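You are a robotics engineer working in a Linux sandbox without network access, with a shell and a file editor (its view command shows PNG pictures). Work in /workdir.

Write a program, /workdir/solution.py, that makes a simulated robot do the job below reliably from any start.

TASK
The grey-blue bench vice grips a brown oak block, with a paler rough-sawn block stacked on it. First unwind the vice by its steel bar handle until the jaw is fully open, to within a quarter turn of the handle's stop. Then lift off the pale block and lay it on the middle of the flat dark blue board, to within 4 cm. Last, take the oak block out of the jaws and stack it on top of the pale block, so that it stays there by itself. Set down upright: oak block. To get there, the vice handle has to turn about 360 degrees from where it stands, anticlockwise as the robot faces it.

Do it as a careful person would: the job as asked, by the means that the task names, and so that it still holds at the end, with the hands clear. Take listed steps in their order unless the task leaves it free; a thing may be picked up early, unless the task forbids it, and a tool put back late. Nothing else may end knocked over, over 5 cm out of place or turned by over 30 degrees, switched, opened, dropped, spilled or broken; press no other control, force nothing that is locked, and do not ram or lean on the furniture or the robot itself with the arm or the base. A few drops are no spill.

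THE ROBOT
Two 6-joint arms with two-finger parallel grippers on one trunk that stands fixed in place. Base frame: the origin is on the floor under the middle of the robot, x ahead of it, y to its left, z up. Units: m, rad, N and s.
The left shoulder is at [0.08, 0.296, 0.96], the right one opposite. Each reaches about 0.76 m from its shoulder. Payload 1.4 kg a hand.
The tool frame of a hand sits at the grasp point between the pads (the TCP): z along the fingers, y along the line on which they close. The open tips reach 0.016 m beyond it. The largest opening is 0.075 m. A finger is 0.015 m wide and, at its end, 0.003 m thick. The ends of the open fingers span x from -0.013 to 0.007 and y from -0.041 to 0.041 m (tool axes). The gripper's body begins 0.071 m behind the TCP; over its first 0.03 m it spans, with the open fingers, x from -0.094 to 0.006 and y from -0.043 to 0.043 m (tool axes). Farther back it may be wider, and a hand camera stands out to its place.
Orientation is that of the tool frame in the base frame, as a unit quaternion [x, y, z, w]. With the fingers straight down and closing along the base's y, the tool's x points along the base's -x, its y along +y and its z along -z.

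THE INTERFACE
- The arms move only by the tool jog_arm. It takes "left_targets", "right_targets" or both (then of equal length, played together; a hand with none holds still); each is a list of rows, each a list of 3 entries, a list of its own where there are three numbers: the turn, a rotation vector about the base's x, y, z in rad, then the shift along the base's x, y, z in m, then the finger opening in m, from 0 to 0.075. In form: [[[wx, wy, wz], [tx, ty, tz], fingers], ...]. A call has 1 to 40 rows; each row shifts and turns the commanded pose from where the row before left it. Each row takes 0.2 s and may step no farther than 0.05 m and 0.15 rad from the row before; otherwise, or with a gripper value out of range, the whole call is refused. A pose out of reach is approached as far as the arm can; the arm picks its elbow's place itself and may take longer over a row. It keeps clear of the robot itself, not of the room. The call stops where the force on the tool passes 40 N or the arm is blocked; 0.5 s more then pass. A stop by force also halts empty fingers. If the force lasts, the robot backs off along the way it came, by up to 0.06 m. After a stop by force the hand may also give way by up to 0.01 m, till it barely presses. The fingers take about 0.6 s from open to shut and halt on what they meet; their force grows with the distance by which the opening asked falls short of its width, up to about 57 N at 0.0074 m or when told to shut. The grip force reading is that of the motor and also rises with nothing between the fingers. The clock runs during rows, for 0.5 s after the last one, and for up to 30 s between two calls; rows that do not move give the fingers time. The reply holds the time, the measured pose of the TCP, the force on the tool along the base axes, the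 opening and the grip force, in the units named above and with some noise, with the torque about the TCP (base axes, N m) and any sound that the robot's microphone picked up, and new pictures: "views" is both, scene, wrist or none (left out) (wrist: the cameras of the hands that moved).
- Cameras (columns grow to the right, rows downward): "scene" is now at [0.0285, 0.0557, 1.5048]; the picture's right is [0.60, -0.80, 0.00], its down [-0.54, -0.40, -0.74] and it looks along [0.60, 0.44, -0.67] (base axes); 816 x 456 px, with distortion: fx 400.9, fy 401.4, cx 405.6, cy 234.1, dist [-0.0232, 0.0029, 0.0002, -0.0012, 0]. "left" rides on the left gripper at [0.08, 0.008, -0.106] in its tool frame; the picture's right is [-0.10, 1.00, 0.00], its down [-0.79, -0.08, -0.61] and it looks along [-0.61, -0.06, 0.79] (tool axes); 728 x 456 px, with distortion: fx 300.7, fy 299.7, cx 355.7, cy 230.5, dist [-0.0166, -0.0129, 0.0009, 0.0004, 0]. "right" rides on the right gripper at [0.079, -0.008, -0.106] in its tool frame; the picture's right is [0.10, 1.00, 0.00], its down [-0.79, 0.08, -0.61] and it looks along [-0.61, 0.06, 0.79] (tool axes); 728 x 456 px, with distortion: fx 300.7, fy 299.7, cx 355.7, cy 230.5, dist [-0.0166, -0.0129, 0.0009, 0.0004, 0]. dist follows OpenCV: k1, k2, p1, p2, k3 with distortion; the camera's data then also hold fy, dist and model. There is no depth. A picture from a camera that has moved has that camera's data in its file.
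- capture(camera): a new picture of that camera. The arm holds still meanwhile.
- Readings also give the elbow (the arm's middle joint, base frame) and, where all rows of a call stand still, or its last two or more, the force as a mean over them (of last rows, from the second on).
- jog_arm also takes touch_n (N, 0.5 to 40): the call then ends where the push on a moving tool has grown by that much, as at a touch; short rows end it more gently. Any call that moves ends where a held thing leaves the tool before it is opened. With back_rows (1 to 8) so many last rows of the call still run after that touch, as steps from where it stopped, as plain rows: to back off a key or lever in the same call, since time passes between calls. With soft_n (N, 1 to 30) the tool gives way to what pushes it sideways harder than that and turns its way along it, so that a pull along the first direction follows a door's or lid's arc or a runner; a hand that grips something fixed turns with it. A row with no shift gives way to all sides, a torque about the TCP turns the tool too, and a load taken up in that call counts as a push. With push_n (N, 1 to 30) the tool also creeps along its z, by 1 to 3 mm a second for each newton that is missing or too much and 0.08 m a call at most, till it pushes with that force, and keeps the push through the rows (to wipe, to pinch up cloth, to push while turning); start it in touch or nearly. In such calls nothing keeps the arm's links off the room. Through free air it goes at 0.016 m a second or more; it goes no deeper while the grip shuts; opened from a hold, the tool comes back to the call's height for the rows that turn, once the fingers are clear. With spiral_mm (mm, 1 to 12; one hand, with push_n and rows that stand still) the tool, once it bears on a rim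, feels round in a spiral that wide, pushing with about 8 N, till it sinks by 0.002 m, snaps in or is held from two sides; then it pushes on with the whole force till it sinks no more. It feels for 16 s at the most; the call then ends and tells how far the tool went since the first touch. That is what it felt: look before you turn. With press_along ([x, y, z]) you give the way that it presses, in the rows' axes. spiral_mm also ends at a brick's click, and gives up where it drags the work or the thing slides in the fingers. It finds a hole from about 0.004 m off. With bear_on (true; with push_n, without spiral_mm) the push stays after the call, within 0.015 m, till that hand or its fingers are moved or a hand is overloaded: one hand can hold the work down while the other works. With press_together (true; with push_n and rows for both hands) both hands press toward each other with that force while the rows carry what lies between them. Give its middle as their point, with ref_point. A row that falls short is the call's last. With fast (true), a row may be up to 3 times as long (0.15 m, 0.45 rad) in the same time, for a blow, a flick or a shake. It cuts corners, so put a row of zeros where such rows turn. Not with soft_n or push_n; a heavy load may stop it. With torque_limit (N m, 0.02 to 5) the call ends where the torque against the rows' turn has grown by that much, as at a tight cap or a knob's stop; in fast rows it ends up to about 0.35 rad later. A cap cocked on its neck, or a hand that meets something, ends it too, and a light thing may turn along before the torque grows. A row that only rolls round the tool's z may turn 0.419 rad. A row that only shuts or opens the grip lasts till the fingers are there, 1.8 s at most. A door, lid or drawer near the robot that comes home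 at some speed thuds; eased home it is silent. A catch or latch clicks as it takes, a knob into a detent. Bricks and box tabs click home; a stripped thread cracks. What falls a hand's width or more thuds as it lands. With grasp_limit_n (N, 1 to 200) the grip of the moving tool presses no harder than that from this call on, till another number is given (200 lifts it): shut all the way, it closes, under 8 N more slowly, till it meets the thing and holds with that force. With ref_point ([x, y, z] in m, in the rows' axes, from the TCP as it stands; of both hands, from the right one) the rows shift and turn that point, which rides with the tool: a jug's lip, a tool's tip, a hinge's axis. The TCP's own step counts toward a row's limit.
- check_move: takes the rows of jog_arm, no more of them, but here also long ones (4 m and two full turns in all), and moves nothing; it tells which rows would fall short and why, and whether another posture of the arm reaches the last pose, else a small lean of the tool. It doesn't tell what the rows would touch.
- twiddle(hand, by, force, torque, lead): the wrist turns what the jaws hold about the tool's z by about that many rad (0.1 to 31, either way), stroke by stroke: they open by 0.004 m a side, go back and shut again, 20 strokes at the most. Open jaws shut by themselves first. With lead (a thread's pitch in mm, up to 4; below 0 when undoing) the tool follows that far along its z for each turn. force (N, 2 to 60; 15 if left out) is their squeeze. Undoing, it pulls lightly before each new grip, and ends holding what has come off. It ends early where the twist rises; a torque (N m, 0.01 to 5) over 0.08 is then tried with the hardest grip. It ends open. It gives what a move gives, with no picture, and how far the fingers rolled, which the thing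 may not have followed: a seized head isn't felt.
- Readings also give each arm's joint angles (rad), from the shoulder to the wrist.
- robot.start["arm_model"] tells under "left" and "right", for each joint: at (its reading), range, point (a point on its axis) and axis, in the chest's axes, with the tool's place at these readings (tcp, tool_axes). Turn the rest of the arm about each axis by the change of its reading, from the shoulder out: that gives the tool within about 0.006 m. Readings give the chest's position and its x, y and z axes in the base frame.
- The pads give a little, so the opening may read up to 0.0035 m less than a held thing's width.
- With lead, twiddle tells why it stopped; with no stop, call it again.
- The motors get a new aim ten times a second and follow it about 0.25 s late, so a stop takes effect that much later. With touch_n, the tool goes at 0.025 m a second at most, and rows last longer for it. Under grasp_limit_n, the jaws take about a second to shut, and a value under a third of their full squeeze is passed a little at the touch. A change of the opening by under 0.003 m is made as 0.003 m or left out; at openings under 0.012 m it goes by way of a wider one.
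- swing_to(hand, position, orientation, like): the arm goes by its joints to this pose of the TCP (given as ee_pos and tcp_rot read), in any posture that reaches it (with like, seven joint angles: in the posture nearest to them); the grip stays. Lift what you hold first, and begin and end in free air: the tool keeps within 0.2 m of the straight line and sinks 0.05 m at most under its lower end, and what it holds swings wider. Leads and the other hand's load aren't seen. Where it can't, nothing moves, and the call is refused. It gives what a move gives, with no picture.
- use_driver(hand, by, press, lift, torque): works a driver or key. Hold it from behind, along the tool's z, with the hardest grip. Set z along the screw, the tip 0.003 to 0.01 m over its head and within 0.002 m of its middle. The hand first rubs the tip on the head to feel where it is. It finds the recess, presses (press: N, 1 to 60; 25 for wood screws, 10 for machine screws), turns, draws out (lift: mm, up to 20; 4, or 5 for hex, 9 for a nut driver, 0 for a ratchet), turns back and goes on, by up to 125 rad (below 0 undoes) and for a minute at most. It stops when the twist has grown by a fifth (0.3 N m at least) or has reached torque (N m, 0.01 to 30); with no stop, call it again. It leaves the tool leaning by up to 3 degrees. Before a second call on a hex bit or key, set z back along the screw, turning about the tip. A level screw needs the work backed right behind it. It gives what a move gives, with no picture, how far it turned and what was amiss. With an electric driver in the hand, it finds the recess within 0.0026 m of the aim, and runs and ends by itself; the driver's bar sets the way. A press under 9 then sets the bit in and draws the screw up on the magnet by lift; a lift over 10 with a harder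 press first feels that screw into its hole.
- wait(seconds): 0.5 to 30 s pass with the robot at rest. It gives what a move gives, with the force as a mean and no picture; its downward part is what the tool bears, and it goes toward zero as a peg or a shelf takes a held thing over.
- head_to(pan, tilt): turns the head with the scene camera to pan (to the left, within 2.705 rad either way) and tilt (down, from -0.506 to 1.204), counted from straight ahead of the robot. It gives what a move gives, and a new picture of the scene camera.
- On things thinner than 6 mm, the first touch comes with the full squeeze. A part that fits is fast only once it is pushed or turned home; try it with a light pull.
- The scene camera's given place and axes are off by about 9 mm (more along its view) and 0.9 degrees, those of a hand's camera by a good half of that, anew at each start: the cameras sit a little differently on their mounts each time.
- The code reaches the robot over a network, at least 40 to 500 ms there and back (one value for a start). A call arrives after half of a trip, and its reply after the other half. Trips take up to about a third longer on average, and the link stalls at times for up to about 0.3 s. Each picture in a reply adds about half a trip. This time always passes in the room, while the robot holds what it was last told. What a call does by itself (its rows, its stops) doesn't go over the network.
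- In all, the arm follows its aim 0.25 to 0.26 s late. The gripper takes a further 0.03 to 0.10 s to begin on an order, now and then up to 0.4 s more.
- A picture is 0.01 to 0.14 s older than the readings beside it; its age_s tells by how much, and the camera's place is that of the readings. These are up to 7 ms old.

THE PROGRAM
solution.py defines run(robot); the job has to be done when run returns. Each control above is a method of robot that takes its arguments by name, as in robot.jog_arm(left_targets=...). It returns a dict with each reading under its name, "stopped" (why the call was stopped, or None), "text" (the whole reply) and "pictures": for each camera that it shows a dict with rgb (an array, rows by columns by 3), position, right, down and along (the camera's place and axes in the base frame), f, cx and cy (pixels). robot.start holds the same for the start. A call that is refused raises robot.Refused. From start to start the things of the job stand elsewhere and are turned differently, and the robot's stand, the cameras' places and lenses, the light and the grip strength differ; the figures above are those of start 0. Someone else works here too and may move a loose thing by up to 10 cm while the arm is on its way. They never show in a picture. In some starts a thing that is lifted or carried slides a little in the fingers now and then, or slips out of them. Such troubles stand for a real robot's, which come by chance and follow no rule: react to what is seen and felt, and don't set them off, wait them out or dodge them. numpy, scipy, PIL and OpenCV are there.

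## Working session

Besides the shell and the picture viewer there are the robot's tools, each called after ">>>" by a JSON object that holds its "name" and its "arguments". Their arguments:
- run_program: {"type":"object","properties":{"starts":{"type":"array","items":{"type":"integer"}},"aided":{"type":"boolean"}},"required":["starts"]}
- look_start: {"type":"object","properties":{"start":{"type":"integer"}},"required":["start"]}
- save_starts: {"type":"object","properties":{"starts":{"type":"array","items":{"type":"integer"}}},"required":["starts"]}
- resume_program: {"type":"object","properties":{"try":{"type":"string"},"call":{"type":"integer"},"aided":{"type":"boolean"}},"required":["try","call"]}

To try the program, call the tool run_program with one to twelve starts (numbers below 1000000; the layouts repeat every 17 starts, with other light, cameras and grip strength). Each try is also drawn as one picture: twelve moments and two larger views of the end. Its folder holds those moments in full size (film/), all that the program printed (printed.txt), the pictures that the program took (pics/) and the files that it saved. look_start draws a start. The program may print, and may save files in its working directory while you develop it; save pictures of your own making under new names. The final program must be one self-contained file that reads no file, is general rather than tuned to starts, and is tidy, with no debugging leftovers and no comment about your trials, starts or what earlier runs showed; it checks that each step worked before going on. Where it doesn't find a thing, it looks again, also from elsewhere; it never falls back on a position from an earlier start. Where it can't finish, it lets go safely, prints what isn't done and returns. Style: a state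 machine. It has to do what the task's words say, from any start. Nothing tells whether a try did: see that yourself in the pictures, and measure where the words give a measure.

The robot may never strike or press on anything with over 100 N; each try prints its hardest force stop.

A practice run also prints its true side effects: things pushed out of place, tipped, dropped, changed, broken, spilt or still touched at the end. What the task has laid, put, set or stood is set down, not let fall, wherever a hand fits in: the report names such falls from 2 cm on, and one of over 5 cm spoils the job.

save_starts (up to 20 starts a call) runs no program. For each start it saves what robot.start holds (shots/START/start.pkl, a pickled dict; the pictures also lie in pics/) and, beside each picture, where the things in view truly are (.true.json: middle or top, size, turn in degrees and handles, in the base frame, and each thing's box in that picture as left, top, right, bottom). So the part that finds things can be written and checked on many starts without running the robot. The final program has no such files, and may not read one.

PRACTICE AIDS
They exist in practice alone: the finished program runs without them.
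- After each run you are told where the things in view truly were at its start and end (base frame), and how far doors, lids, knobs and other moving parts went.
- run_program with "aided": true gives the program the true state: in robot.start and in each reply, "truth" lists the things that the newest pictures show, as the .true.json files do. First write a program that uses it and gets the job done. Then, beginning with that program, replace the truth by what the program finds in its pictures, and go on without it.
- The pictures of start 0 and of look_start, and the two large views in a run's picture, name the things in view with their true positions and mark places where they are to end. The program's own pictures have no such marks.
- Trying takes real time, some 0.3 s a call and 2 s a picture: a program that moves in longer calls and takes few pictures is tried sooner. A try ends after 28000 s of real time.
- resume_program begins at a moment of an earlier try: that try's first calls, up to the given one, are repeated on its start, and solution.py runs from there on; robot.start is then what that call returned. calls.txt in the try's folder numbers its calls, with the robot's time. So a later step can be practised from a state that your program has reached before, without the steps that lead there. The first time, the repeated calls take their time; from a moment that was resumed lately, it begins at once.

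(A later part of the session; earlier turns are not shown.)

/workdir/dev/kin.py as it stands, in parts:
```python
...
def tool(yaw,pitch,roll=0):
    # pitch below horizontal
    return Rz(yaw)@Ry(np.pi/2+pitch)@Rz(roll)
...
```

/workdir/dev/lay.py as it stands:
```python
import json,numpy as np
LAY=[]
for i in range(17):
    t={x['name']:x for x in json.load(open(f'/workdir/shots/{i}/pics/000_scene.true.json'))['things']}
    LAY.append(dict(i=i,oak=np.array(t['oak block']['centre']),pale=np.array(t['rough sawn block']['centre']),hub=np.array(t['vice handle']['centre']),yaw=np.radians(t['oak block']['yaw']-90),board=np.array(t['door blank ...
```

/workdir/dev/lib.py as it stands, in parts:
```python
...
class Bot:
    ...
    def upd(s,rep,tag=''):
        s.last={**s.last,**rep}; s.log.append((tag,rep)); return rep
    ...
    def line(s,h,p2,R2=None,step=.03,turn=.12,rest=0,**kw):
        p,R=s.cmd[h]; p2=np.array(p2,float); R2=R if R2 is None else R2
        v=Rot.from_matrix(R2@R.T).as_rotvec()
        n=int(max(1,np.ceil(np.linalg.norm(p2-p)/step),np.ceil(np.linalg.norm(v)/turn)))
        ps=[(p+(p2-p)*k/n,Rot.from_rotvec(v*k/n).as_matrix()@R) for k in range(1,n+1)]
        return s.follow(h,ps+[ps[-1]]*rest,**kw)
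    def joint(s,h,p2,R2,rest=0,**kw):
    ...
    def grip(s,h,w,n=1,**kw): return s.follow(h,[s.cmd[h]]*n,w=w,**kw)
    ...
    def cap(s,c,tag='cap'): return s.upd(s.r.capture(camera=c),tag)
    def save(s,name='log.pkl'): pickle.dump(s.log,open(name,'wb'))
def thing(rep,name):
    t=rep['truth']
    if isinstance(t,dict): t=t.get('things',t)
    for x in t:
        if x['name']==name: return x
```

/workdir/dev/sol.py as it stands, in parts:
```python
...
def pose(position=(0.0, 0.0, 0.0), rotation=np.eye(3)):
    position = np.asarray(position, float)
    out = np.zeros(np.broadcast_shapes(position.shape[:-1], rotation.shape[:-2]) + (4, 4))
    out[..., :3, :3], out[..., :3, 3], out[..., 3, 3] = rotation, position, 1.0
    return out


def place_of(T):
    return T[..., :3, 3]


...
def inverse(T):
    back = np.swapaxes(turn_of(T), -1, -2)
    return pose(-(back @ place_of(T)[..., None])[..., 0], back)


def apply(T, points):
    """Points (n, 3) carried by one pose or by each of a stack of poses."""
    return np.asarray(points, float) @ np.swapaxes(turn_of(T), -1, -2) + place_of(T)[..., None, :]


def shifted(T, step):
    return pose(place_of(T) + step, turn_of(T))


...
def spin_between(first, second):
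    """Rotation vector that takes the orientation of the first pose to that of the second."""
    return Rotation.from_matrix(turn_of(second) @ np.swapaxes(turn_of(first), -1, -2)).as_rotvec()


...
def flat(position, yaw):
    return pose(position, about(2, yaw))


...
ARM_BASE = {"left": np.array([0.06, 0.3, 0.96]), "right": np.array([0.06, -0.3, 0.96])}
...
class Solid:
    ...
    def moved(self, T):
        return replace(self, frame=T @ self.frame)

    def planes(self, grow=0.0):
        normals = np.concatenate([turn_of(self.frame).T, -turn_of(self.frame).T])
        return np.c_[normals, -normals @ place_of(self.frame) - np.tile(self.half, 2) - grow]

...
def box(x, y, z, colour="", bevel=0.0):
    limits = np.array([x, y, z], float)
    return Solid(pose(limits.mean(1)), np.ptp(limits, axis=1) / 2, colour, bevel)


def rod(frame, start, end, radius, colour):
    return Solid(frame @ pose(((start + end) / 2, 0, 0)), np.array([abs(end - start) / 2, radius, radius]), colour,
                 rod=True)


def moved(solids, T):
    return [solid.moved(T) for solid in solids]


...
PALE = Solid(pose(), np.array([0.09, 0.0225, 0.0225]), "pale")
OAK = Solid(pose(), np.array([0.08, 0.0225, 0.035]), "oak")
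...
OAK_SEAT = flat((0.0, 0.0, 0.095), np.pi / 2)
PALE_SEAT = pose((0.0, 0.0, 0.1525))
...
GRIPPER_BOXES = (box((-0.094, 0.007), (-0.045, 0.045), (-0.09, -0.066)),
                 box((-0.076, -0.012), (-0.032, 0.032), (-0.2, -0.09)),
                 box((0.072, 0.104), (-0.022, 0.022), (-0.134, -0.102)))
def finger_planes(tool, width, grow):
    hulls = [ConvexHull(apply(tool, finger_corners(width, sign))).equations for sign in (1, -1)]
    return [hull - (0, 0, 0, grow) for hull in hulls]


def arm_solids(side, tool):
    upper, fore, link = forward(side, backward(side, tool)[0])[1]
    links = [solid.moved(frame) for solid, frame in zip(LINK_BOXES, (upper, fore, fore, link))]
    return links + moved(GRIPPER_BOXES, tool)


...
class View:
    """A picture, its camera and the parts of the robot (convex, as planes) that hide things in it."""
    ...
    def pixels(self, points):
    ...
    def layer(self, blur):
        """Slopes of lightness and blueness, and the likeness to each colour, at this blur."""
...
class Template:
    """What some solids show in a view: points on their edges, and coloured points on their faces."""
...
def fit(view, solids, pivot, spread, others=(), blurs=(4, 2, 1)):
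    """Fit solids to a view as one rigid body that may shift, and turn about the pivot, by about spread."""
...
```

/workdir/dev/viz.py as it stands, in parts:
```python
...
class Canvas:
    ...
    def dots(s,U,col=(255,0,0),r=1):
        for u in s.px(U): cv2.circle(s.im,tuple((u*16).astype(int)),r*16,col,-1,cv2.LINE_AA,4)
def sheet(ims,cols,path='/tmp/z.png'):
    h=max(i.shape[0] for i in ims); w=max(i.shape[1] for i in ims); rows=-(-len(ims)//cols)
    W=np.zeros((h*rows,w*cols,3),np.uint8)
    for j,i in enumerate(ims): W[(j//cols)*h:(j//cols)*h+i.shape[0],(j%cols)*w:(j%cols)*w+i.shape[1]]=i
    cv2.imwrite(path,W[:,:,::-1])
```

View /tmp/z.png

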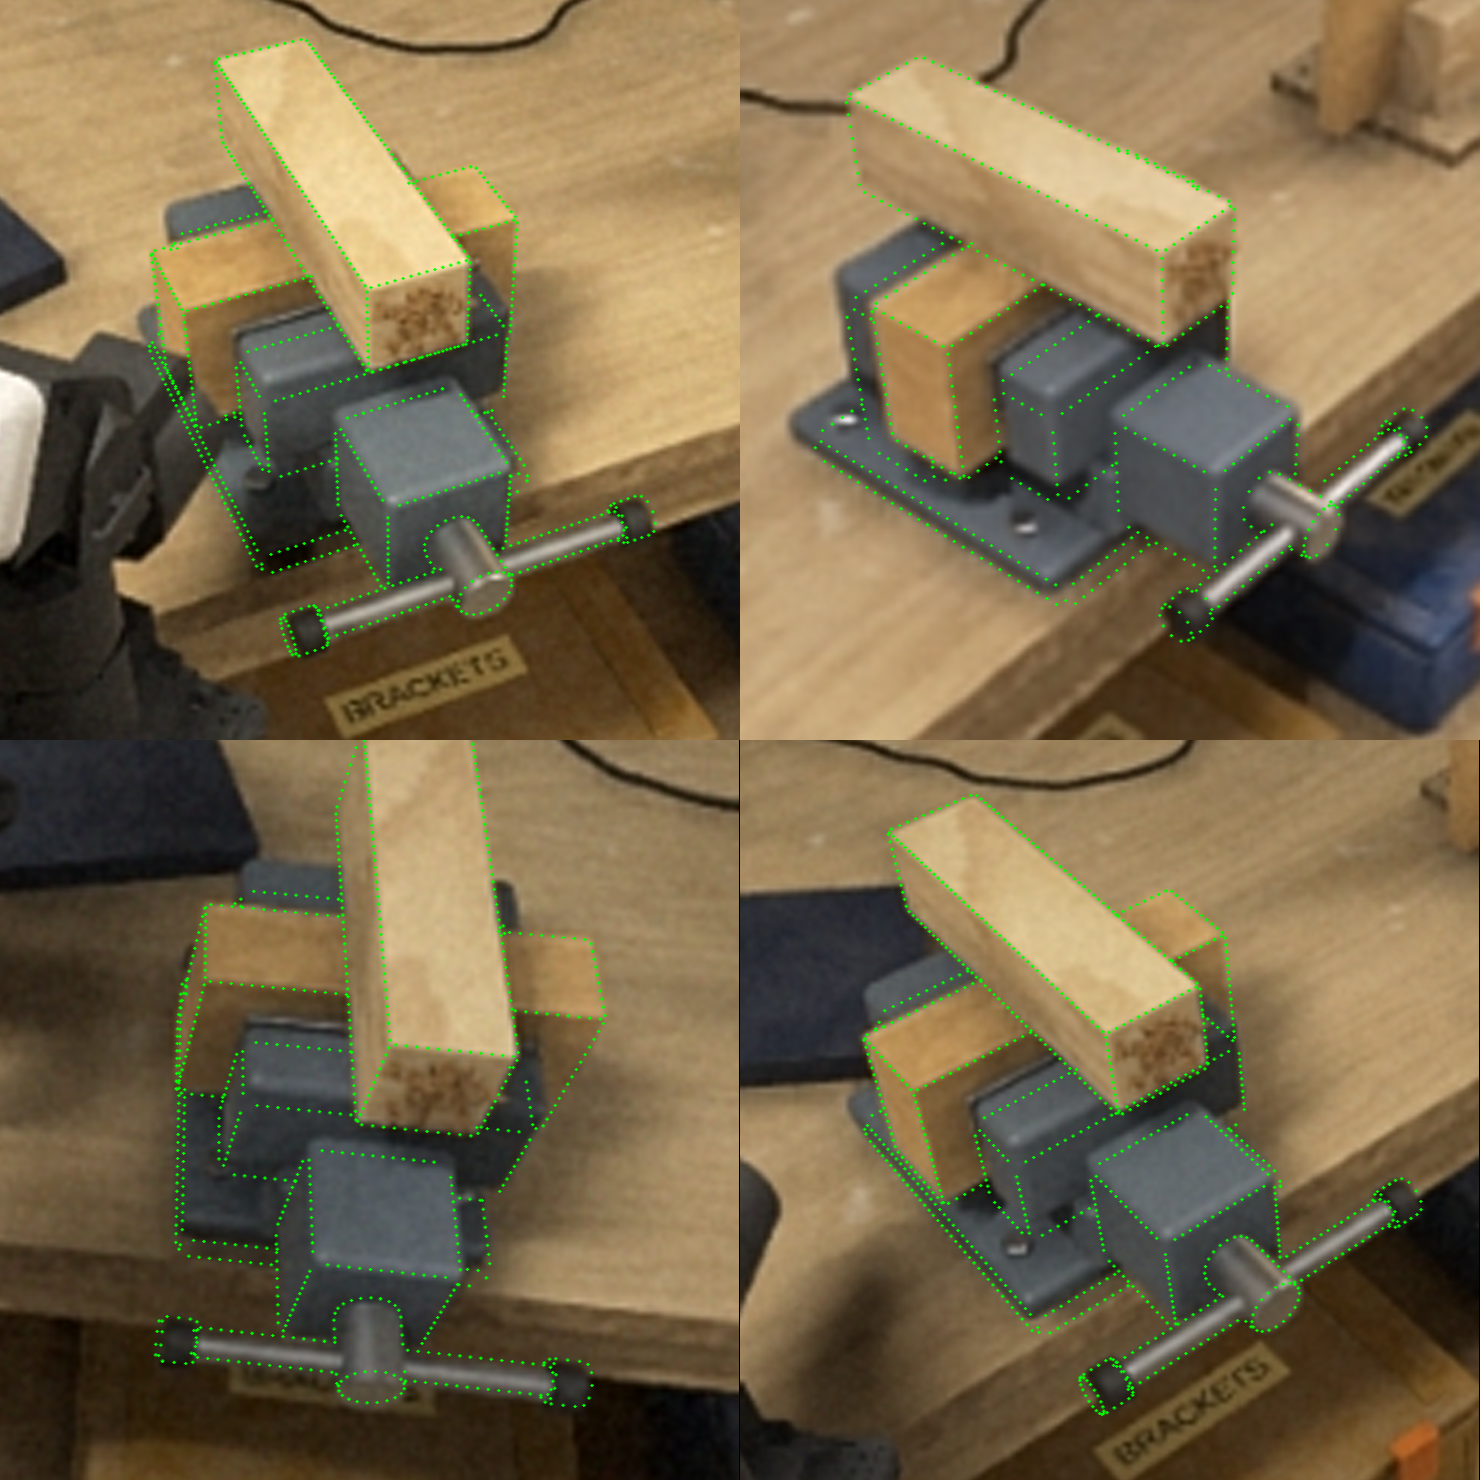

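```bash
cd /workdir/dev; cat > dims.py <<'E'
import sys,time,json; sys.path.insert(0,'/workdir/dev')
from viz import Canvas,sheet,pickle
from lay import LAY
from sol import *
P=dict(p0=-.06,p1=.125,pw=.07,ph=.015,f0=.0225,f1=.075,fw=.06,fh=.11,j0=-.058,j1=-.0225,jw=.06,jl=.05,jh=.11,n0=-.125,n1=-.06,nw=.03,nl=.025,nh=.085,h0=-.012,hr=.013,br=.006,c0=.068,c1=.082,cr=.009,bo=.148,pu=-.001,be=-.085,bt=.04,bev=.005,sh=.055)
def model(P,bench=True):
    hub=pose((-P['bo'],0,P['sh'])); bar=hub@flat((0,0,0),np.pi/2); b=P['bev']
    S=[box((P['p0'],P['p1']),(-P['pw'],P['pw']),(0,P['ph']),'blue',b*.8),box((P['f0'],P['f1']),(-P['fw'],P['fw']),(.015,P['fh']),'blue',b),
    box((P['j0'],P['j1']),(-P['jw'],P['jw']),(P['jl'],P['jh']),'blue',b),box((P['n0'],P['n1']),(-P['nw'],P['nw']),(P['nl'],P['nh']),'blue',b),
    rod(hub,P['h0'],P['bo']+P['n0']+.01,P['hr'],'steel'),rod(bar,-P['c0']-.005,P['c0']+.005,P['br'],'steel'),rod(bar,-P['c1'],-P['c0'],P['cr'],'black'),rod(bar,P['c0'],P['c1'],P['cr'],'black'),
    OAK.moved(OAK_SEAT),PALE.moved(shifted(PALE_SEAT,[P['pu'],0,0]))]
    return S
def bench(P): return box((P['be'],.3),(-.35,.35),(-P['bt'],0),'wood')
def tool_of(r,h): return pose(r[h+'_ee_pos'],Rotation.from_quat(r[h+'_tcp_rot']).as_matrix())
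def screens(r,own=None):
    S=[]
    for h in ARM_BASE:
        T=tool_of(r,h)
        if h==own: S+=finger_planes(T,r[h+'_width'],.004)+[GRIPPER_BOXES[0].moved(T).planes(.003)]
        else: S+=finger_planes(T,r[h+'_width'],.012)+[s.planes(.012) for s in arm_solids(h,T)]
    return S
D=[]
for i in range(20):
    s=pickle.load(open(f'/workdir/shots/{i}/start.pkl','rb')); c=s['pictures']['scene']; L=LAY[i%17]
    v=View(c,screens(s)); D.append([c,v,flat(np.r_[L['oak'][:2],.9],L['yaw']),v.eye,[.012]*3+[.02]*3,1])
for f,tags in(('003_start0',('pre2','in','shut')),('002_start0',('v1','v2','v4'))):
  for t,r in pickle.load(open(f'/workdir/runs/{f}/log.pkl','rb')):
    if t in tags and 'right' in r['pictures']:
        c=r['pictures']['right']; D.append([c,View(c,screens(r,'right')),D[0][2].copy(),np.array(r['right_ee_pos']),[.008]*3+[.06]*3,2])
for d in D: d.append(d[2].copy())
def refit(first):
    for k,d in enumerate(D):
        f=fit(d[1],moved(model(P),d[2]),d[3],d[4],others=[bench(P).moved(d[2])],blurs=((8,4,2) if k>=20 else (4,2,1)) if first else ()); d[2]=f.motion@d[2]
        if k>=20 or first: print(k,round(f.found,2),f.edges,round(f.score,2),end=' | ')
    print()
def sc(P,idx):
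    tot=0
    for c,v,V,_,_,w,_ in D:
        S=moved(model(P)+[bench(P)],V); T=Template(v,[S[i] for i in idx],[s for i,s in enumerate(S) if i not in idx],spacing=3)
        if not len(T.points): continue
        sl=v.layer(1)[0].reshape(v.size[1],v.size[0],4); u=v.pixels(T.points).astype(np.float32)
        g=cv2.remap(sl,u[None],None,cv2.INTER_LINEAR)[0]; e=np.linalg.norm(g[:,:2]*T.across[:,:1]+g[:,2:]*T.across[:,1:],axis=1)
        tot+=w*(e/(e+.1)-.2).sum()
    return tot
own={'p0':[0],'p1':[0],'pw':[0],'ph':[0],'f1':[1],'fw':[1],'fh':[1],'j0':[2],'j1':[2],'jw':[2],'jl':[2],'jh':[2],'n0':[3],'n1':[3],'nw':[3],'nl':[3],'nh':[3],'h0':[4],'hr':[4],'br':[5],'c0':[6,7],'c1':[6,7],'cr':[6,7],'bo':[4,5,6,7],'sh':[4,5,6,7],'pu':[9],'be':[10],'bt':[10]}
refit(True)
for it,steps in enumerate(([-.008,-.006,-.004,-.002,0,.002,.004,.006,.008],[-.003,-.002,-.001,0,.001,.002,.003],[-.001,-.0005,0,.0005,.001])):
    for k,idx in own.items():
        st=np.array(steps)*(.25 if k in('hr','br','cr') else .5 if k in('bo','pu','sh','h0','c0','c1') else 1)
        P[k]+=st[np.argmax([sc({**P,k:P[k]+s},idx) for s in st])]
    refit(False); print({k:round(float(v),4) for k,v in P.items()})
ims=[]
for k in (4,13,20,22,23,24):
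    c,v,V=D[k][:3]; T=Template(v,moved(model(P)+[bench(P)],V),spacing=3 if k<20 else 5)
    m=v.pixels(apply(V,[[-.04,0,.08]]))[0]; r=c['f']*.17/np.linalg.norm(place_of(V)-v.eye)*1.1
    C=Canvas(c,(m[0]-r,m[1]-r,m[0]+r,m[1]+r),280/r) if k<20 else Canvas(c,(150,0,570,420),560/420)
    C.dots(v.pixels(T.points),(0,255,0),1); ims.append(C.im)
sheet(ims,3)
np.set_printoptions(precision=1,suppress=True)
for d in D[20:]:
    M=d[6]@inverse(d[2]); print('tcp true-read mm',(apply(M,[d[3]])[0]-d[3])*1000,'deg',np.degrees(spin_between(pose(),M)))
E
time python3 dims.py
```

```text
0 0.77 283 0.68 | 1 0.83 316 0.67 | 2 0.85 298 0.67 | 3 0.85 233 0.66 | 4 0.88 259 0.65 | 5 0.84 299 0.69 | 6 0.94 205 0.73 | 7 0.82 309 0.68 | 8 0.85 292 0.65 | 9 0.85 250 0.67 | 10 0.88 276 0.65 | 11 0.84 268 0.69 | 12 0.86 321 0.68 | 13 0.82 282 0.67 | 14 0.84 276 0.64 | 15 0.84 274 0.64 | 16 0.82 299 0.7 | 17 0.83 249 0.67 | 18 0.83 275 0.66 | 19 0.87 263 0.64 | 20 0.67 583 0.67 | 21 0.57 677 0.62 | 22 0.53 617 0.58 | 23 0.73 365 0.69 | 24 0.73 353 0.61 | 25 0.62 338 0.6 | 
20 0.72 611 0.7 | 21 0.65 690 0.67 | 22 0.52 640 0.58 | 23 0.74 358 0.72 | 24 0.77 313 0.62 | 25 0.74 302 0.63 | 
{'p0': -0.06, 'p1': 0.127, 'pw': 0.07, 'ph': 0.015, 'f0': 0.0225, 'f1': 0.081, 'fw': 0.06, 'fh': 0.11, 'j0': -0.06, 'j1': -0.0205, 'jw': 0.06, 'jl': 0.058, 'jh': 0.114, 'n0': -0.125, 'n1': -0.058, 'nw': 0.03, 'nl': 0.031, 'nh': 0.089, 'h0': -0.014, 'hr': 0.013, 'br': 0.006, 'c0': 0.068, 'c1': 0.081, 'cr': 0.0095, 'bo': 0.148, 'pu': 0.0, 'be': -0.083, 'bt': 0.04, 'bev': 0.005, 'sh': 0.055}
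20 0.75 612 0.71 | 21 0.69 693 0.68 | 22 0.49 636 0.56 | 23 0.87 355 0.75 | 24 0.82 314 0.63 | 25 0.78 308 0.63 | 
{'p0': -0.06, 'p1': 0.125, 'pw': 0.071, 'ph': 0.015, 'f0': 0.0225, 'f1': 0.08, 'fw': 0.06, 'fh': 0.111, 'j0': -0.061, 'j1': -0.0205, 'jw': 0.06, 'jl': 0.06, 'jh': 0.114, 'n0': -0.128, 'n1': -0.061, 'nw': 0.03, 'nl': 0.031, 'nh': 0.089, 'h0': -0.0135, 'hr': 0.0132, 'br': 0.0057, 'c0': 0.069, 'c1': 0.081, 'cr': 0.0095, 'bo': 0.1485, 'pu': 0.0, 'be': -0.084, 'bt': 0.039, 'bev': 0.005, 'sh': 0.055}
20 0.74 605 0.71 | 21 0.66 693 0.67 | 22 0.48 634 0.57 | 23 0.87 354 0.75 | 24 0.82 316 0.63 | 25 0.76 308 0.63 | 
{'p0': -0.061, 'p1': 0.1255, 'pw': 0.071, 'ph': 0.015, 'f0': 0.0225, 'f1': 0.08, 'fw': 0.0605, 'fh': 0.111, 'j0': -0.062, 'j1': -0.02, 'jw': 0.06, 'jl': 0.0605, 'jh': 0.114, 'n0': -0.1285, 'n1': -0.0615, 'nw': 0.03, 'nl': 0.0305, 'nh': 0.089, 'h0': -0.0138, 'hr': 0.0134, 'br': 0.0057, 'c0': 0.0693, 'c1': 0.081, 'cr': 0.0096, 'bo': 0.1485, 'pu': -0.0005, 'be': -0.085, 'bt': 0.0395, 'bev': 0.005, 'sh': 0.055}
tcp true-read mm [-6.9  2.6 -0.7] deg [0.7 1.2 0.9]
tcp true-read mm [-4.4  2.9 -0.9] deg [1.  0.8 0.2]
tcp true-read mm [-8.9 -2.  -9.1] deg [ 2.8 -0.7  0.8]
tcp true-read mm [-1.2 -2.5 -6.7] deg [ 0.9  1.2 -0.4]
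tcp true-read mm [ -5.1  -5.6 -12. ] deg [ 1.5  0.6 -0.9]
tcp true-read mm [ -5.   -6.5 -13.5] deg [ 1.5  0.4 -0.7]
real	3m42.147s
user	3m39.866s
sys	0m1.627s
```

View /tmp/z.png

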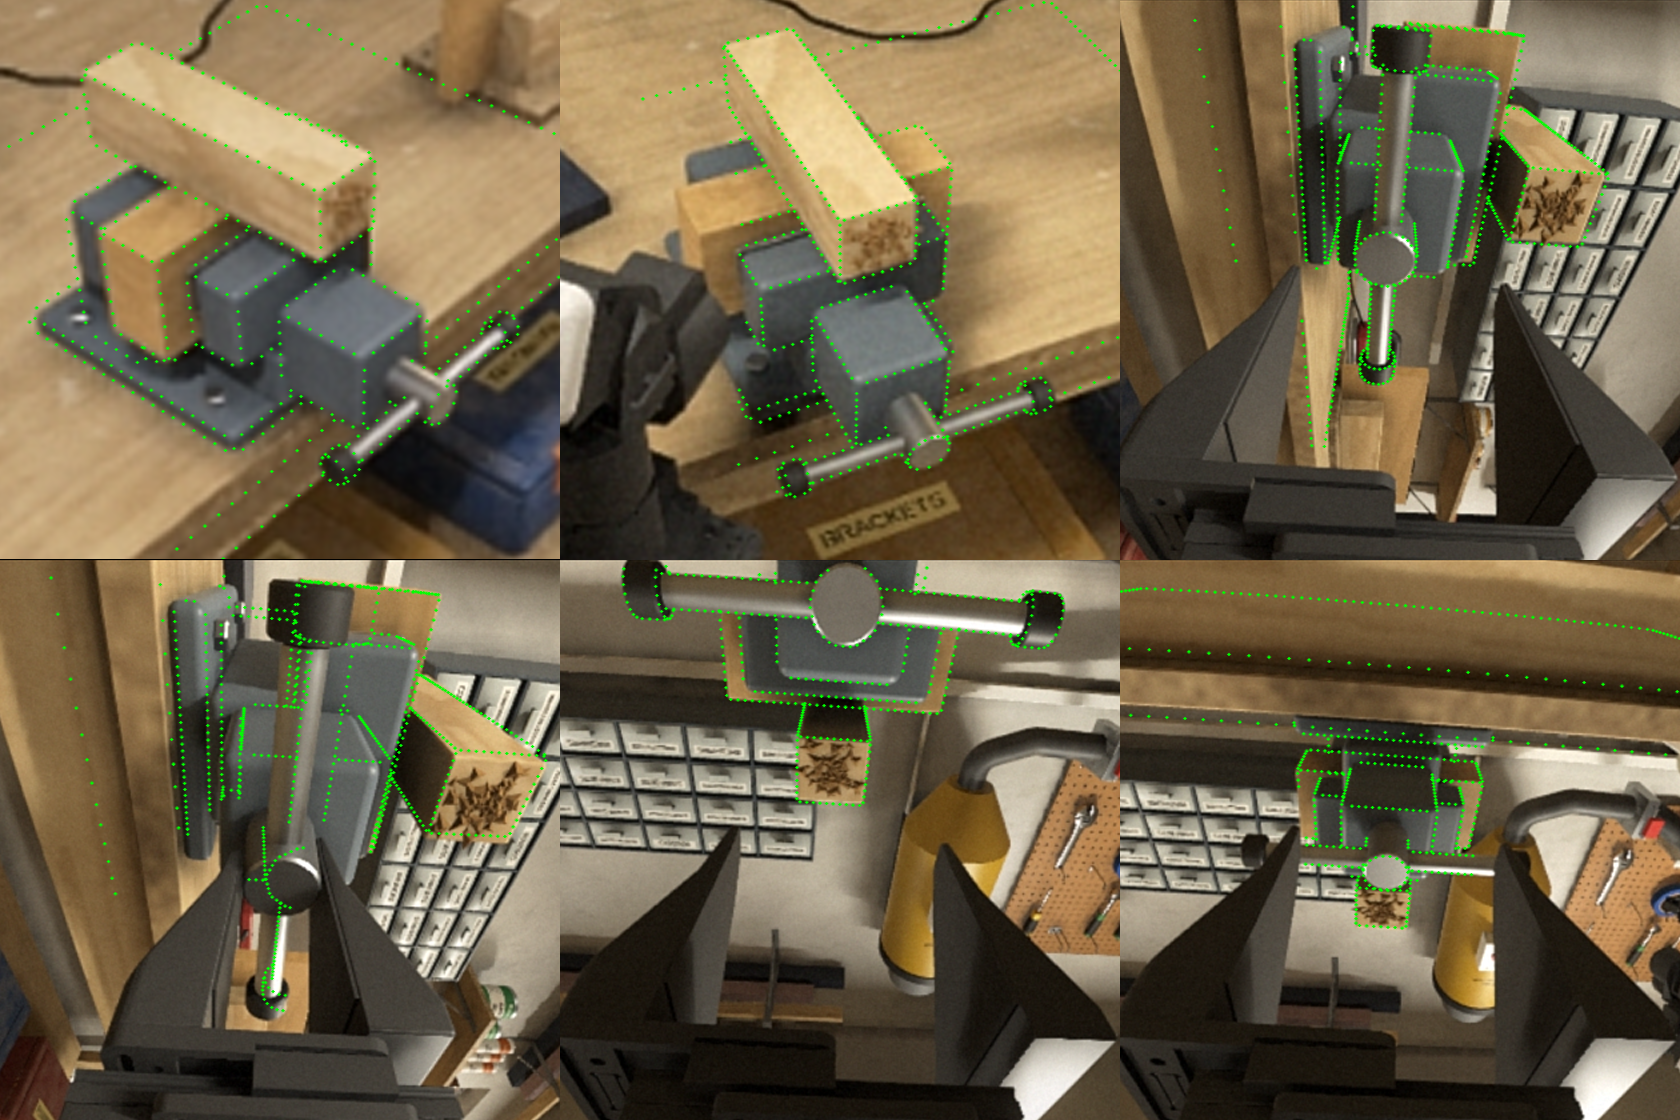

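```bash
cd /workdir; cat >> dev/lib.py <<'E'
def settle(b,h,p,R,tol=.002,n=3,tag='settle',**kw):
    for k in range(n):
        pm,Rm=b.pose(h); e=np.array(p)-pm
        if np.abs(e).max()<tol: break
        b.line(h,b.cmd[h][0]+e,tag=tag,**kw)
def show(b,*names):
    r=b.cap('scene')
    for n in names:
        t=thing(r,n); print('      ',n,t and {k:t[k] for k in('centre','yaw','tilt','foot_top_z') if k in t})
E
cat > solution.py <<'E'
import sys,os
sys.path.insert(0,'/workdir/dev')
from lib import *
def run(robot):
    b=Bot(robot)
    D=np.radians
    yaw=D(45); u=np.array([np.cos(yaw),np.sin(yaw),0]); v=np.array([-u[1],u[0],0]); Z=np.array([0,0,1.]); O=np.array([.56,.178,.9])
    h='right'; b.line(h,b.cmd[h][0]-.03*u+.05*Z,tag='away')
    R=tool(yaw,D(10)); g=O-.062*u+.157*Z
    b.joint(h,g-.07*u+.03*Z,R,tag='pre',views='both')
    b.line(h,g,R,step=.015,tag='in'); settle(b,h,g,R)
    b.grip(h,0,tag='shut',views='both')
    b.line(h,g+.03*Z,step=.01,tag='lift'); show(b,'rough sawn block')
    b.upd(robot.wait(seconds=8)); show(b,'rough sawn block')
    s=O-.04*u-.17*v+.027*Z
    b.line(h,s+.16*Z,step=.03,tag='carry'); show(b,'rough sawn block')
    b.line(h,s+.025*Z,step=.02,tag='down'); show(b,'rough sawn block')
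    for k in range(6):
        b.line(h,s+(.015-.006*k)*Z,step=.003,tag='down',rest=2)
    show(b,'rough sawn block')
    b.grip(h,.075,tag='open'); show(b,'rough sawn block')
    b.line(h,s-.1*u+.04*Z,tag='out')
    h='left'
    for pitch,dz in((15,.1),(35,.1)):
        R=tool(yaw-np.pi/2,D(pitch)); g=O+.08*v+dz*Z
        b.joint(h,g+.06*v+.1*Z,R,tag='pre0')
        b.line(h,g+.05*v+.01*Z,R,tag='pre',views='both')
        b.line(h,g+.01*v,R,step=.015,tag='in'); settle(b,h,g+.01*v,R)
        for k in range(5): b.line(h,b.cmd[h][0]-.004*v,step=.002,tag='touch',rest=2)
        b.line(h,b.cmd[h][0]+.006*v,step=.003,tag='back')
        b.grip(h,0,tag='shut',views='both'); show(b,'oak block')
        c=b.cmd[h][0].copy()
        b.line(h,c+.03*Z,step=.01,tag='lift'); show(b,'oak block')
        b.upd(robot.wait(seconds=8)); show(b,'oak block')
        b.line(h,c+.08*Z,step=.02,tag='lift'); show(b,'oak block')
        b.line(h,c+.08*Z+.03*v,step=.04,tag='shake');b.line(h,c+.08*Z,step=.04,tag='shake'); show(b,'oak block')
        b.line(h,c-.004*Z,step=.01,tag='down'); show(b,'oak block')
        b.grip(h,.075,tag='open'); show(b,'oak block')
        b.line(h,g+.06*v+.03*Z,tag='out')
    b.save()
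E
```

```text
(no output)
```

>>> {"name": "resume_program", "arguments": {"try": "003_start0", "call": 42, "aided": true}}

```text
start 0: the program ran to its end; ended at 204 s after 77 calls; force stops 0; side effects: none; picture: runs/004_start0/film.png
truly, at the start (base frame, m): vice handle middle [0.455, 0.073, 0.955], turned to 360.2 degrees (shut 0.0, open 2000.0); rough sawn block middle [0.559, 0.177, 1.052], turned 135.0 degrees; door blank offcut middle [0.625, 0.434, 0.909], turned 172.0 degrees; oak block middle [0.56, 0.178, 0.995], turned 135.0 degrees; vice jaw middle [0.511, 0.129, 0.975], slid to 0.009 (shut 0.0, open 0.05); hinge cup mark middle [0.619, 0.395, 0.918], slid to 0.0 (shut 0.0, open 0.012)
truly, at the end (base frame, m): vice handle middle [0.448, 0.067, 0.955], turned to 3.1 degrees (shut 0.0, open 2000.0); rough sawn block middle [0.684, 0.155, 0.922], turned 133.0 degrees; door blank offcut middle [0.625, 0.434, 0.909], turned 172.0 degrees; oak block middle [0.556, 0.179, 0.995], turned 135.0 degrees; vice jaw middle [0.505, 0.123, 0.975], slid to 0.0001 (shut 0.0, open 0.05); disc sander stop button middle [0.39, 0.653, 0.955], slid to -0.0 (shut 0.0, open 0.003); shelf with loose edging middle [0.969, -0.12, 0.972], turned -45.0 degrees; disc sander start button middle [0.365, 0.679, 0.955], slid to -0.0 (shut 0.0, open 0.003)
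truly, parts that move: vice handle turns from 0 (shut) to 2000 (open) degrees: 360.2 at the start, 3.1 to 360.2 on the way, 3.1 at the end; vice jaw slides from 0 (shut) to 50 (open) mm: 9 at the start, 0.1 to 9 on the way, 0.1 at the end; hinge cup mark slides from 0 (shut) to 12 (open) mm: 0 at the start, 0 to 0 on the way, 0 at the end; sanding disc turns from 0 (shut) to 360 (open) degrees: 0 at the start, 0 to 0 on the way, 0 at the end; extractor blast gate slides from 0 (shut) to 85 (open) mm: 0 at the start, 0 to 0 on the way, 0 at the end; disc sander stop button slides from 0 (shut) to 3 (open) mm: -0 at the start, -0 to -0 on the way, -0 at the end; disc sander start button slides from 0 (shut) to 3 (open) mm: -0 at the start, -0 to -0 on the way, -0 at the end
.6   ] rerr=[-0.7 -0.2  0. ] F=[-5.5, 0.8, -2.2] M=[0.01, -0.15, -0.09] w=0.0748 g=0.3 stop=None
touch      t=178.1 left p=[0.5075 0.2307 1.0011] err=[-7.3629  3.3629  1.2   ] rerr=[-0.7  0.4  0.3] F=[-6.8, 1.8, -1.2] M=[-0.09, -0.13, -0.2] w=0.0748 g=0.5 stop=None
back       t=179.5 left p=[0.5072 0.2316 1.0014] err=[-3.4203  0.0203  1.5   ] rerr=[-0.8  0.3  0.3] F=[1.6, 1.1, 1.9] M=[-0.03, 0.12, -0.04] w=0.0748 g=0.2 stop=None
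shut       t=181.2 left p=[0.5067 0.2296 1.0023] err=[-3.9203 -1.9797  2.4   ] rerr=[-0.9  0.1 -0.3] F=[1.8, 1.0, 2.8] M=[0.03, 0.12, -0.05] w=0.0449 g=56.4 stop=None
       oak block {'centre': [0.556, 0.18, 0.996], 'yaw': 135.0, 'tilt': 3, 'foot_top_z': [0.96, 1.033]}
lift       t=183.6 left p=[0.498  0.2337 1.0109] err=[-12.6203   2.1203 -19.    ] rerr=[0.2 4.1 0.8] F=[-5.7, 0.2, -6.1] M=[0.12, 0.03, -0.04] w=0.0449 g=57.1 stop=None
       oak block {'centre': [0.547, 0.184, 1.0], 'yaw': 136.0, 'tilt': 6, 'foot_top_z': [0.958, 1.041]}
       oak block {'centre': [0.548, 0.185, 1.0], 'yaw': 136.0, 'tilt': 6, 'foot_top_z': [0.958, 1.041]}
lift       t=194.7 left p=[0.499  0.2348 1.0606] err=[-11.6203   3.2203 -19.3   ] rerr=[0.5 4.2 1. ] F=[-7.3, -2.2, -8.3] M=[0.14, 0.05, -0.05] w=0.0449 g=57.1 stop=None
       oak block {'centre': [0.548, 0.185, 1.049], 'yaw': 136.0, 'tilt': 6, 'foot_top_z': [1.007, 1.091]}
shake      t=196.2 left p=[0.4824 0.2556 1.0575] err=[ -7.0071   2.8071 -22.4   ] rerr=[0.7 4.9 1.5] F=[7.6, 0.2, 0.4] M=[0.23, 0.13, 0.08] w=0.0449 g=57.1 stop=None
shake      t=197.2 left p=[0.4963 0.2353 1.0588] err=[-14.3203   3.7203 -21.1   ] rerr=[0.6 4.8 1.2] F=[-7.5, -0.5, -7.0] M=[0.12, 0.19, -0.1] w=0.0449 g=57.5 stop=None
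       oak block {'centre': [0.545, 0.187, 1.047], 'yaw': 136.0, 'tilt': 7, 'foot_top_z': [1.004, 1.09]}
down       t=200.2 left p=[0.5075 0.2312 1.0018] err=[-3.1203 -0.3797  5.9   ] rerr=[-0.6  0.2 -0.3] F=[3.0, 1.7, 4.8] M=[0.14, 0.0, 0.05] w=0.0449 g=57.1 stop=None
       oak block {'centre': [0.556, 0.18, 0.996], 'yaw': 135.0, 'tilt': 3, 'foot_top_z': [0.96, 1.033]}
open       t=201.8 left p=[0.513  0.2366 1.0027] err=[2.3797 5.0203 6.8   ] rerr=[ 0.2 -1.5  0.9] F=[-2.4, 0.5, -0.1] M=[0.0, -0.03, 0.05] w=0.0747 g=0.0 stop=None
       oak block {'centre': [0.556, 0.179, 0.995], 'yaw': 135.0, 'tilt': 0, 'foot_top_z': [0.96, 1.03]}
out        t=203.6 left p=[0.4636 0.2763 1.0315] err=[ 2.5949 -0.6949  1.5   ] rerr=[-0.3 -0.4  0.2] F=[6.7, 0.2, 2.3] M=[0.07, -0.06, 0.14] w=0.0748 g=0.0 stop=None
```

```bash
cd /workdir/runs/004_start0; head -62 printed.txt | cut -c1-170 | sed 's/np.float64//g'; cat > /tmp/o.py <<'E'
import sys; sys.path.insert(0,'/workdir/dev')
from viz import *
L=pickle.load(open('/workdir/runs/004_start0/log.pkl','rb'))
ims=[]
for t,r in L:
    if t in('pre','shut'):
        h='right' if 'right' in r['pictures'] else 'left'
        ims.append(np.vstack([Canvas(r['pictures'][h],(100,0,620,400),1.0).im,Canvas(r['pictures']['scene'],(220,70,480,260),2).im]))
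sheet(ims,3)
E
python3 /tmp/o.py
```

```text
away       t=79.5 right p=[0.4066 0.027  1.0067] err=[ 0.8132  2.3132 -1.    ] rerr=[ 0.4 -0.4 -0.2] F=[3.9, 3.2, -2.1] M=[0.07, -0.16, -0.03] w=0.075 g=0.2 stop=None
   target ((0.139946901174556), (1.2933804784255643))
pre        t=82.9 right p=[0.4665 0.0824 1.0847] err=[-0.1619 -2.2619 -2.3   ] rerr=[0.8 0.4 0.4] F=[0.3, -0.3, -1.1] M=[0.13, -0.01, 0.04] w=0.075 g=0.1 stop=None
in         t=85.3 right p=[0.5144 0.1302 1.0555] err=[-1.7594 -3.9594 -1.5   ] rerr=[0.6 0.7 0.4] F=[-4.3, -5.1, -0.5] M=[-0.01, 0.06, 0.0] w=0.075 g=0.1 stop=None
settle     t=86.2 right p=[0.5181 0.1353 1.0598] err=[ 0.1812 -2.8188  1.3   ] rerr=[1.  0.1 0.3] F=[-7.7, -7.4, -1.7] M=[0.1, -0.06, 0.06] w=0.075 g=0.0 stop=None
settle     t=87.2 right p=[0.5178 0.1352 1.0596] err=[ 1.8219 -1.7781  3.9   ] rerr=[1.  0.1 0.3] F=[0.3, 0.4, 1.5] M=[-0.01, 0.05, 0.05] w=0.075 g=0.0 stop=None
settle     t=88.2 right p=[0.5166 0.1338 1.0529] err=[ 2.2625 -2.1375 -0.2   ] rerr=[0.6 0.5 0.3] F=[1.5, 1.8, 1.1] M=[-0.03, 0.07, 0.06] w=0.075 g=0.1 stop=None
shut       t=89.9 right p=[0.5167 0.1339 1.0531] err=[ 2.3625 -2.0375  0.    ] rerr=[0.5 0.2 0. ] F=[2.8, 1.2, 2.1] M=[-0.12, 0.11, 0.0] w=0.0449 g=56.3 stop=None
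lift       t=91.8 right p=[0.5162 0.1315 1.0593] err=[  0.0406  -2.6594 -27.7   ] rerr=[-1.7  2.6 -0.2] F=[-3.2, -3.2, -5.8] M=[0.05, -0.06, 0.01] w=0.0449 g=56.9 stop=No
       rough sawn block {'centre': [0.557, 0.176, 1.054], 'yaw': 134.0, 'tilt': 3, 'foot_top_z': [1.026, 1.082]}
       rough sawn block {'centre': [0.557, 0.176, 1.054], 'yaw': 134.0, 'tilt': 4, 'foot_top_z': [1.026, 1.083]}
carry      t=103.5 right p=[0.6494 0.0267 1.0647] err=[ -2.5239  -2.8076 -22.3   ] rerr=[-1.3  3.6 -0.5] F=[-13.2, -6.2, -5.6] M=[0.01, -0.01, -0.04] w=0.0449 g=56.5 stop
       rough sawn block {'centre': [0.692, 0.07, 1.06], 'yaw': 133.0, 'tilt': 4, 'foot_top_z': [1.031, 1.089]}
down       t=106.2 right p=[0.6469 0.0259 0.9349] err=[ -5.0239  -3.6076 -17.1   ] rerr=[-1.3  3.8 -0.6] F=[0.5, 0.8, 1.0] M=[-0.14, 0.18, -0.06] w=0.0449 g=56.4 stop=Non
       rough sawn block {'centre': [0.689, 0.069, 0.93], 'yaw': 133.0, 'tilt': 5, 'foot_top_z': [0.9, 0.96]}
down       t=108.7 right p=[0.6496 0.0265 0.9312] err=[ -2.3239  -3.0076 -10.8   ] rerr=[-0.9  2.8 -0.5] F=[-0.7, -0.9, 1.6] M=[-0.05, 0.21, -0.07] w=0.0447 g=57.1 stop=N
down       t=110.5 right p=[0.65   0.027  0.9289] err=[-1.9239 -2.5076 -7.1   ] rerr=[-0.5  2.2 -0.5] F=[0.5, 0.0, 1.3] M=[-0.07, 0.12, -0.06] w=0.0447 g=56.6 stop=None
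down       t=112.3 right p=[0.6513 0.0275 0.9269] err=[-0.6239 -2.0076 -3.1   ] rerr=[-0.3  1.5 -0.4] F=[-0.4, 0.5, 1.3] M=[-0.03, 0.13, -0.05] w=0.0447 g=56.8 stop=None
down       t=114.1 right p=[0.6519 0.0283 0.9251] err=[-0.0239 -1.2076  1.1   ] rerr=[ 0.   1.  -0.5] F=[0.7, 0.7, 1.5] M=[-0.02, 0.09, -0.02] w=0.0447 g=57.0 stop=None
down       t=115.8 right p=[0.6528 0.0284 0.9229] err=[ 0.8761 -1.1076  4.9   ] rerr=[ 0.3  0.4 -0.3] F=[0.6, 1.3, 1.5] M=[0.01, 0.07, -0.07] w=0.0447 g=56.3 stop=None
down       t=117.7 right p=[0.6534 0.0289 0.9223] err=[ 1.4761 -0.6076 10.3   ] rerr=[ 0.5 -0.2 -0.3] F=[-1.4, -0.5, 2.3] M=[-0.26, 0.29, -0.1] w=0.0447 g=56.5 stop=None
       rough sawn block {'centre': [0.696, 0.073, 0.923], 'yaw': 134.0, 'tilt': 1, 'foot_top_z': [0.9, 0.947]}
open       t=119.7 right p=[0.6536 0.0291 0.9229] err=[ 1.6761 -0.4076 10.9   ] rerr=[ 0.5 -0.3 -0.4] F=[0.0, -0.3, 0.0] M=[-0.02, -0.01, 0.01] w=0.0747 g=0.0 stop=None
       rough sawn block {'centre': [0.695, 0.073, 0.922], 'yaw': 134.0, 'tilt': 0, 'foot_top_z': [0.9, 0.945]}
out        t=121.8 right p=[ 0.5833 -0.04    0.9589] err=[ 2.0868  1.2031 -8.1   ] rerr=[ 0.4  1.  -0.2] F=[3.4, 2.5, -2.4] M=[0.02, -0.02, -0.05] w=0.0747 g=0.1 stop=Non
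   target ((0.17370555005581045), (0.5357120211069542))
pre0       t=125.5 left p=[0.4593 0.2795 1.1059] err=[-1.7051  2.5051  5.9   ] rerr=[-0.2 -0.5  0.8] F=[-0.2, 1.9, 3.8] M=[-0.01, 0.15, 0.06] w=0.075 g=0.0 stop=None
pre        t=127.1 left p=[0.4673 0.2714 1.0168] err=[-0.7761  1.4761  6.8   ] rerr=[-0.3 -0.9  0.1] F=[0.0, 1.6, 3.6] M=[-0.04, 0.09, -0.03] w=0.075 g=0.0 stop=None
in         t=128.8 left p=[0.4919 0.2441 1.0005] err=[-4.4604  2.4604  0.5   ] rerr=[-0.4  0.1  0.1] F=[-4.7, 0.7, -1.0] M=[0.0, 0.0, -0.08] w=0.075 g=0.0 stop=None
settle     t=129.8 left p=[0.4966 0.2413 0.9994] err=[-4.2208  2.1208 -0.1   ] rerr=[-0.4  0.1  0. ] F=[-4.8, 0.8, -0.5] M=[-0.03, 0.01, -0.04] w=0.075 g=0.0 stop=None
touch      t=131.4 left p=[0.4996 0.2373 0.9998] err=[-4.0492  0.9492  0.3   ] rerr=[-0.4  0.1  0.1] F=[-3.8, 0.3, -0.3] M=[0.01, 0.08, 0.0] w=0.075 g=0.0 stop=None
touch      t=133.0 left p=[0.5023 0.2351 0.9996] err=[-4.1776  1.5776  0.1   ] rerr=[-0.4  0.1  0. ] F=[-5.5, 0.1, -0.2] M=[-0.02, 0.02, -0.07] w=0.075 g=0.0 stop=None
touch      t=134.6 left p=[0.5052 0.2314 0.999 ] err=[-4.1061  0.7061 -0.5   ] rerr=[-0.4  0.1  0. ] F=[-3.9, 1.1, 0.2] M=[-0.02, 0.04, -0.04] w=0.075 g=0.0 stop=None
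touch      t=136.2 left p=[0.5066 0.23   0.9991] err=[-5.5345  2.1345 -0.4   ] rerr=[-0.6  0.2  0.1] F=[-6.0, 1.9, 0.6] M=[0.02, -0.11, -0.17] w=0.075 g=0.1 stop=None
touch      t=137.8 left p=[0.5068 0.2297 0.9988] err=[-8.1629  4.6629 -0.7   ] rerr=[-0.5  0.6 -0. ] F=[-9.9, 3.7, 0.5] M=[-0.03, -0.16, -0.27] w=0.075 g=0.2 stop=None
back       t=139.2 left p=[0.5065 0.2303 0.9991] err=[-4.2203  1.0203 -0.4   ] rerr=[-0.5  0.5 -0.1] F=[-2.9, 1.0, 1.0] M=[-0.01, -0.01, -0.08] w=0.075 g=0.0 stop=None
shut       t=141.0 left p=[0.506  0.2295 0.9996] err=[-4.7203  0.2203  0.1   ] rerr=[-0.7  0.5 -0.3] F=[-3.8, 1.9, 0.5] M=[0.11, 0.08, -0.04] w=0.0449 g=56.7 stop=None
       oak block {'centre': [0.558, 0.177, 0.997], 'yaw': 134.0, 'tilt': 3, 'foot_top_z': [0.96, 1.033]}
lift       t=143.3 left p=[0.5041 0.2298 1.0061] err=[ -6.6203   0.5203 -23.4   ] rerr=[-0.7  3.7  0.4] F=[-0.1, 0.1, -5.5] M=[0.15, -0.07, -0.12] w=0.0449 g=56.4 stop=No
       oak block {'centre': [0.557, 0.177, 0.998], 'yaw': 135.0, 'tilt': 6, 'foot_top_z': [0.958, 1.038]}
       oak block {'centre': [0.557, 0.177, 0.999], 'yaw': 135.0, 'tilt': 6, 'foot_top_z': [0.958, 1.039]}
lift       t=154.5 left p=[0.5047 0.2319 1.0461] err=[ -6.0203   2.6203 -33.4   ] rerr=[-0.4  6.   1.3] F=[0.0, 0.1, -7.8] M=[0.22, 0.02, -0.06] w=0.0449 g=57.3 stop=None
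       oak block {'centre': [0.558, 0.18, 1.035], 'yaw': 136.0, 'tilt': 8, 'foot_top_z': [0.993, 1.078]}
shake      t=155.9 left p=[0.4868 0.2523 1.056 ] err=[ -2.7071   1.8071 -23.5   ] rerr=[-0.6  5.   1.8] F=[6.4, 0.2, -1.4] M=[0.22, 0.1, 0.1] w=0.0449 g=56.6 stop=None
shake      t=156.9 left p=[0.5003 0.2328 1.0496] err=[-10.4203   3.5203 -29.9   ] rerr=[-0.5  5.9  1.5] F=[-7.5, -0.4, -6.4] M=[0.17, 0.22, -0.07] w=0.0449 g=56.6 stop=No
       oak block {'centre': [0.551, 0.182, 1.03], 'yaw': 135.0, 'tilt': 14, 'foot_top_z': [0.976, 1.083]}
down       t=160.0 left p=[0.5068 0.2306 1.0105] err=[-3.9203  1.3203 15.    ] rerr=[-0.7 -1.7 -0.4] F=[-6.5, 2.6, 5.5] M=[0.1, -0.04, 0.21] w=0.0449 g=56.8 stop=None
       oak block {'centre': [0.558, 0.178, 1.0], 'yaw': 134.0, 'tilt': 6, 'foot_top_z': [0.956, 1.044]}
open       t=162.5 left p=[0.5    0.2265 1.0119] err=[-10.7203  -2.7797  16.4   ] rerr=[-1.8 -0.7 -2.5] F=[-3.4, 0.9, 1.1] M=[0.09, -0.08, 0.15] w=0.0744 g=0.0 stop=None
       oak block {'centre': [0.554, 0.179, 0.995], 'yaw': 138.0, 'tilt': 0, 'foot_top_z': [0.96, 1.03]}
out        t=164.4 left p=[0.4634 0.2751 1.0332] err=[ 2.3949 -1.8949  3.2   ] rerr=[-0.2 -0.6  0.1] F=[3.8, -0.1, -0.4] M=[0.03, -0.1, 0.04] w=0.0748 g=0.1 stop=None
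   target ((0.09714479604697918), (0.6336658443572969))
pre0       t=165.8 left p=[0.4604 0.2773 1.102 ] err=[-0.6051  0.3051  2.    ] rerr=[-1.  -0.7  0.2] F=[-2.7, -0.5, -3.6] M=[-0.06, -0.07, -0.02] w=0.0748 g=0.1 stop=None
pre        t=167.4 left p=[0.4674 0.2704 1.0132] err=[-0.6761  0.4761  3.2   ] rerr=[-0.7 -0.7  0.1] F=[3.1, 1.7, 1.9] M=[-0.03, 0.08, -0.02] w=0.0748 g=0.0 stop=None
in         t=169.1 left p=[0.492  0.2418 1.0001] err=[-4.3604  0.1604  0.1   ] rerr=[-0.6 -0.2  0.1] F=[-7.0, -0.3, -2.3] M=[-0.02, 0.05, -0.07] w=0.0748 g=0.1 stop=None
settle     t=170.1 left p=[0.4965 0.2417 1.0002] err=[-4.2208  0.2208  0.3   ] rerr=[-0.7 -0.3  0. ] F=[-3.8, 0.3, -0.7] M=[-0.03, 0.03, -0.08] w=0.0748 g=0.0 stop=None
touch      t=171.7 left p=[0.4989 0.2393 1.0006] err=[-4.6492  0.6492  0.7   ] rerr=[-0.6 -0.2  0.1] F=[-3.9, 1.0, -0.6] M=[-0.07, 0.03, -0.07] w=0.0748 g=0.1 stop=None
touch      t=173.3 left p=[0.5023 0.2369 1.0016] err=[-4.0776  1.0776  1.7   ] rerr=[-0.7 -0.4  0.1] F=[-4.7, 0.0, -0.6] M=[-0.01, 0.0, -0.06] w=0.0748 g=0.0 stop=None
touch      t=174.9 left p=[0.5045 0.2338 1.0004] err=[-4.7061  0.8061  0.5   ] rerr=[-0.6 -0.1  0.1] F=[-4.4, 0.2, -1.7] M=[0.0, 0.04, -0.04] w=0.0748 g=0.1 stop=None
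touch      t=176.5 left p=[0.5074 0.2311 1.0015] err=[-4.6345  0.9345  1.6   ] rerr=[-0.7 -0.2  0. ] F=[-5.5, 0.8, -2.2] M=[0.01, -0.15, -0.09] w=0.0748 g=0.3 stop=None
touch      t=178.1 left p=[0.5075 0.2307 1.0011] err=[-7.3629  3.3629  1.2   ] rerr=[-0.7  0.4  0.3] F=[-6.8, 1.8, -1.2] M=[-0.09, -0.13, -0.2] w=0.0748 g=0.5 stop=None
back       t=179.5 left p=[0.5072 0.2316 1.0014] err=[-3.4203  0.0203  1.5   ] rerr=[-0.8  0.3  0.3] F=[1.6, 1.1, 1.9] M=[-0.03, 0.12, -0.04] w=0.0748 g=0.2 stop=None
```

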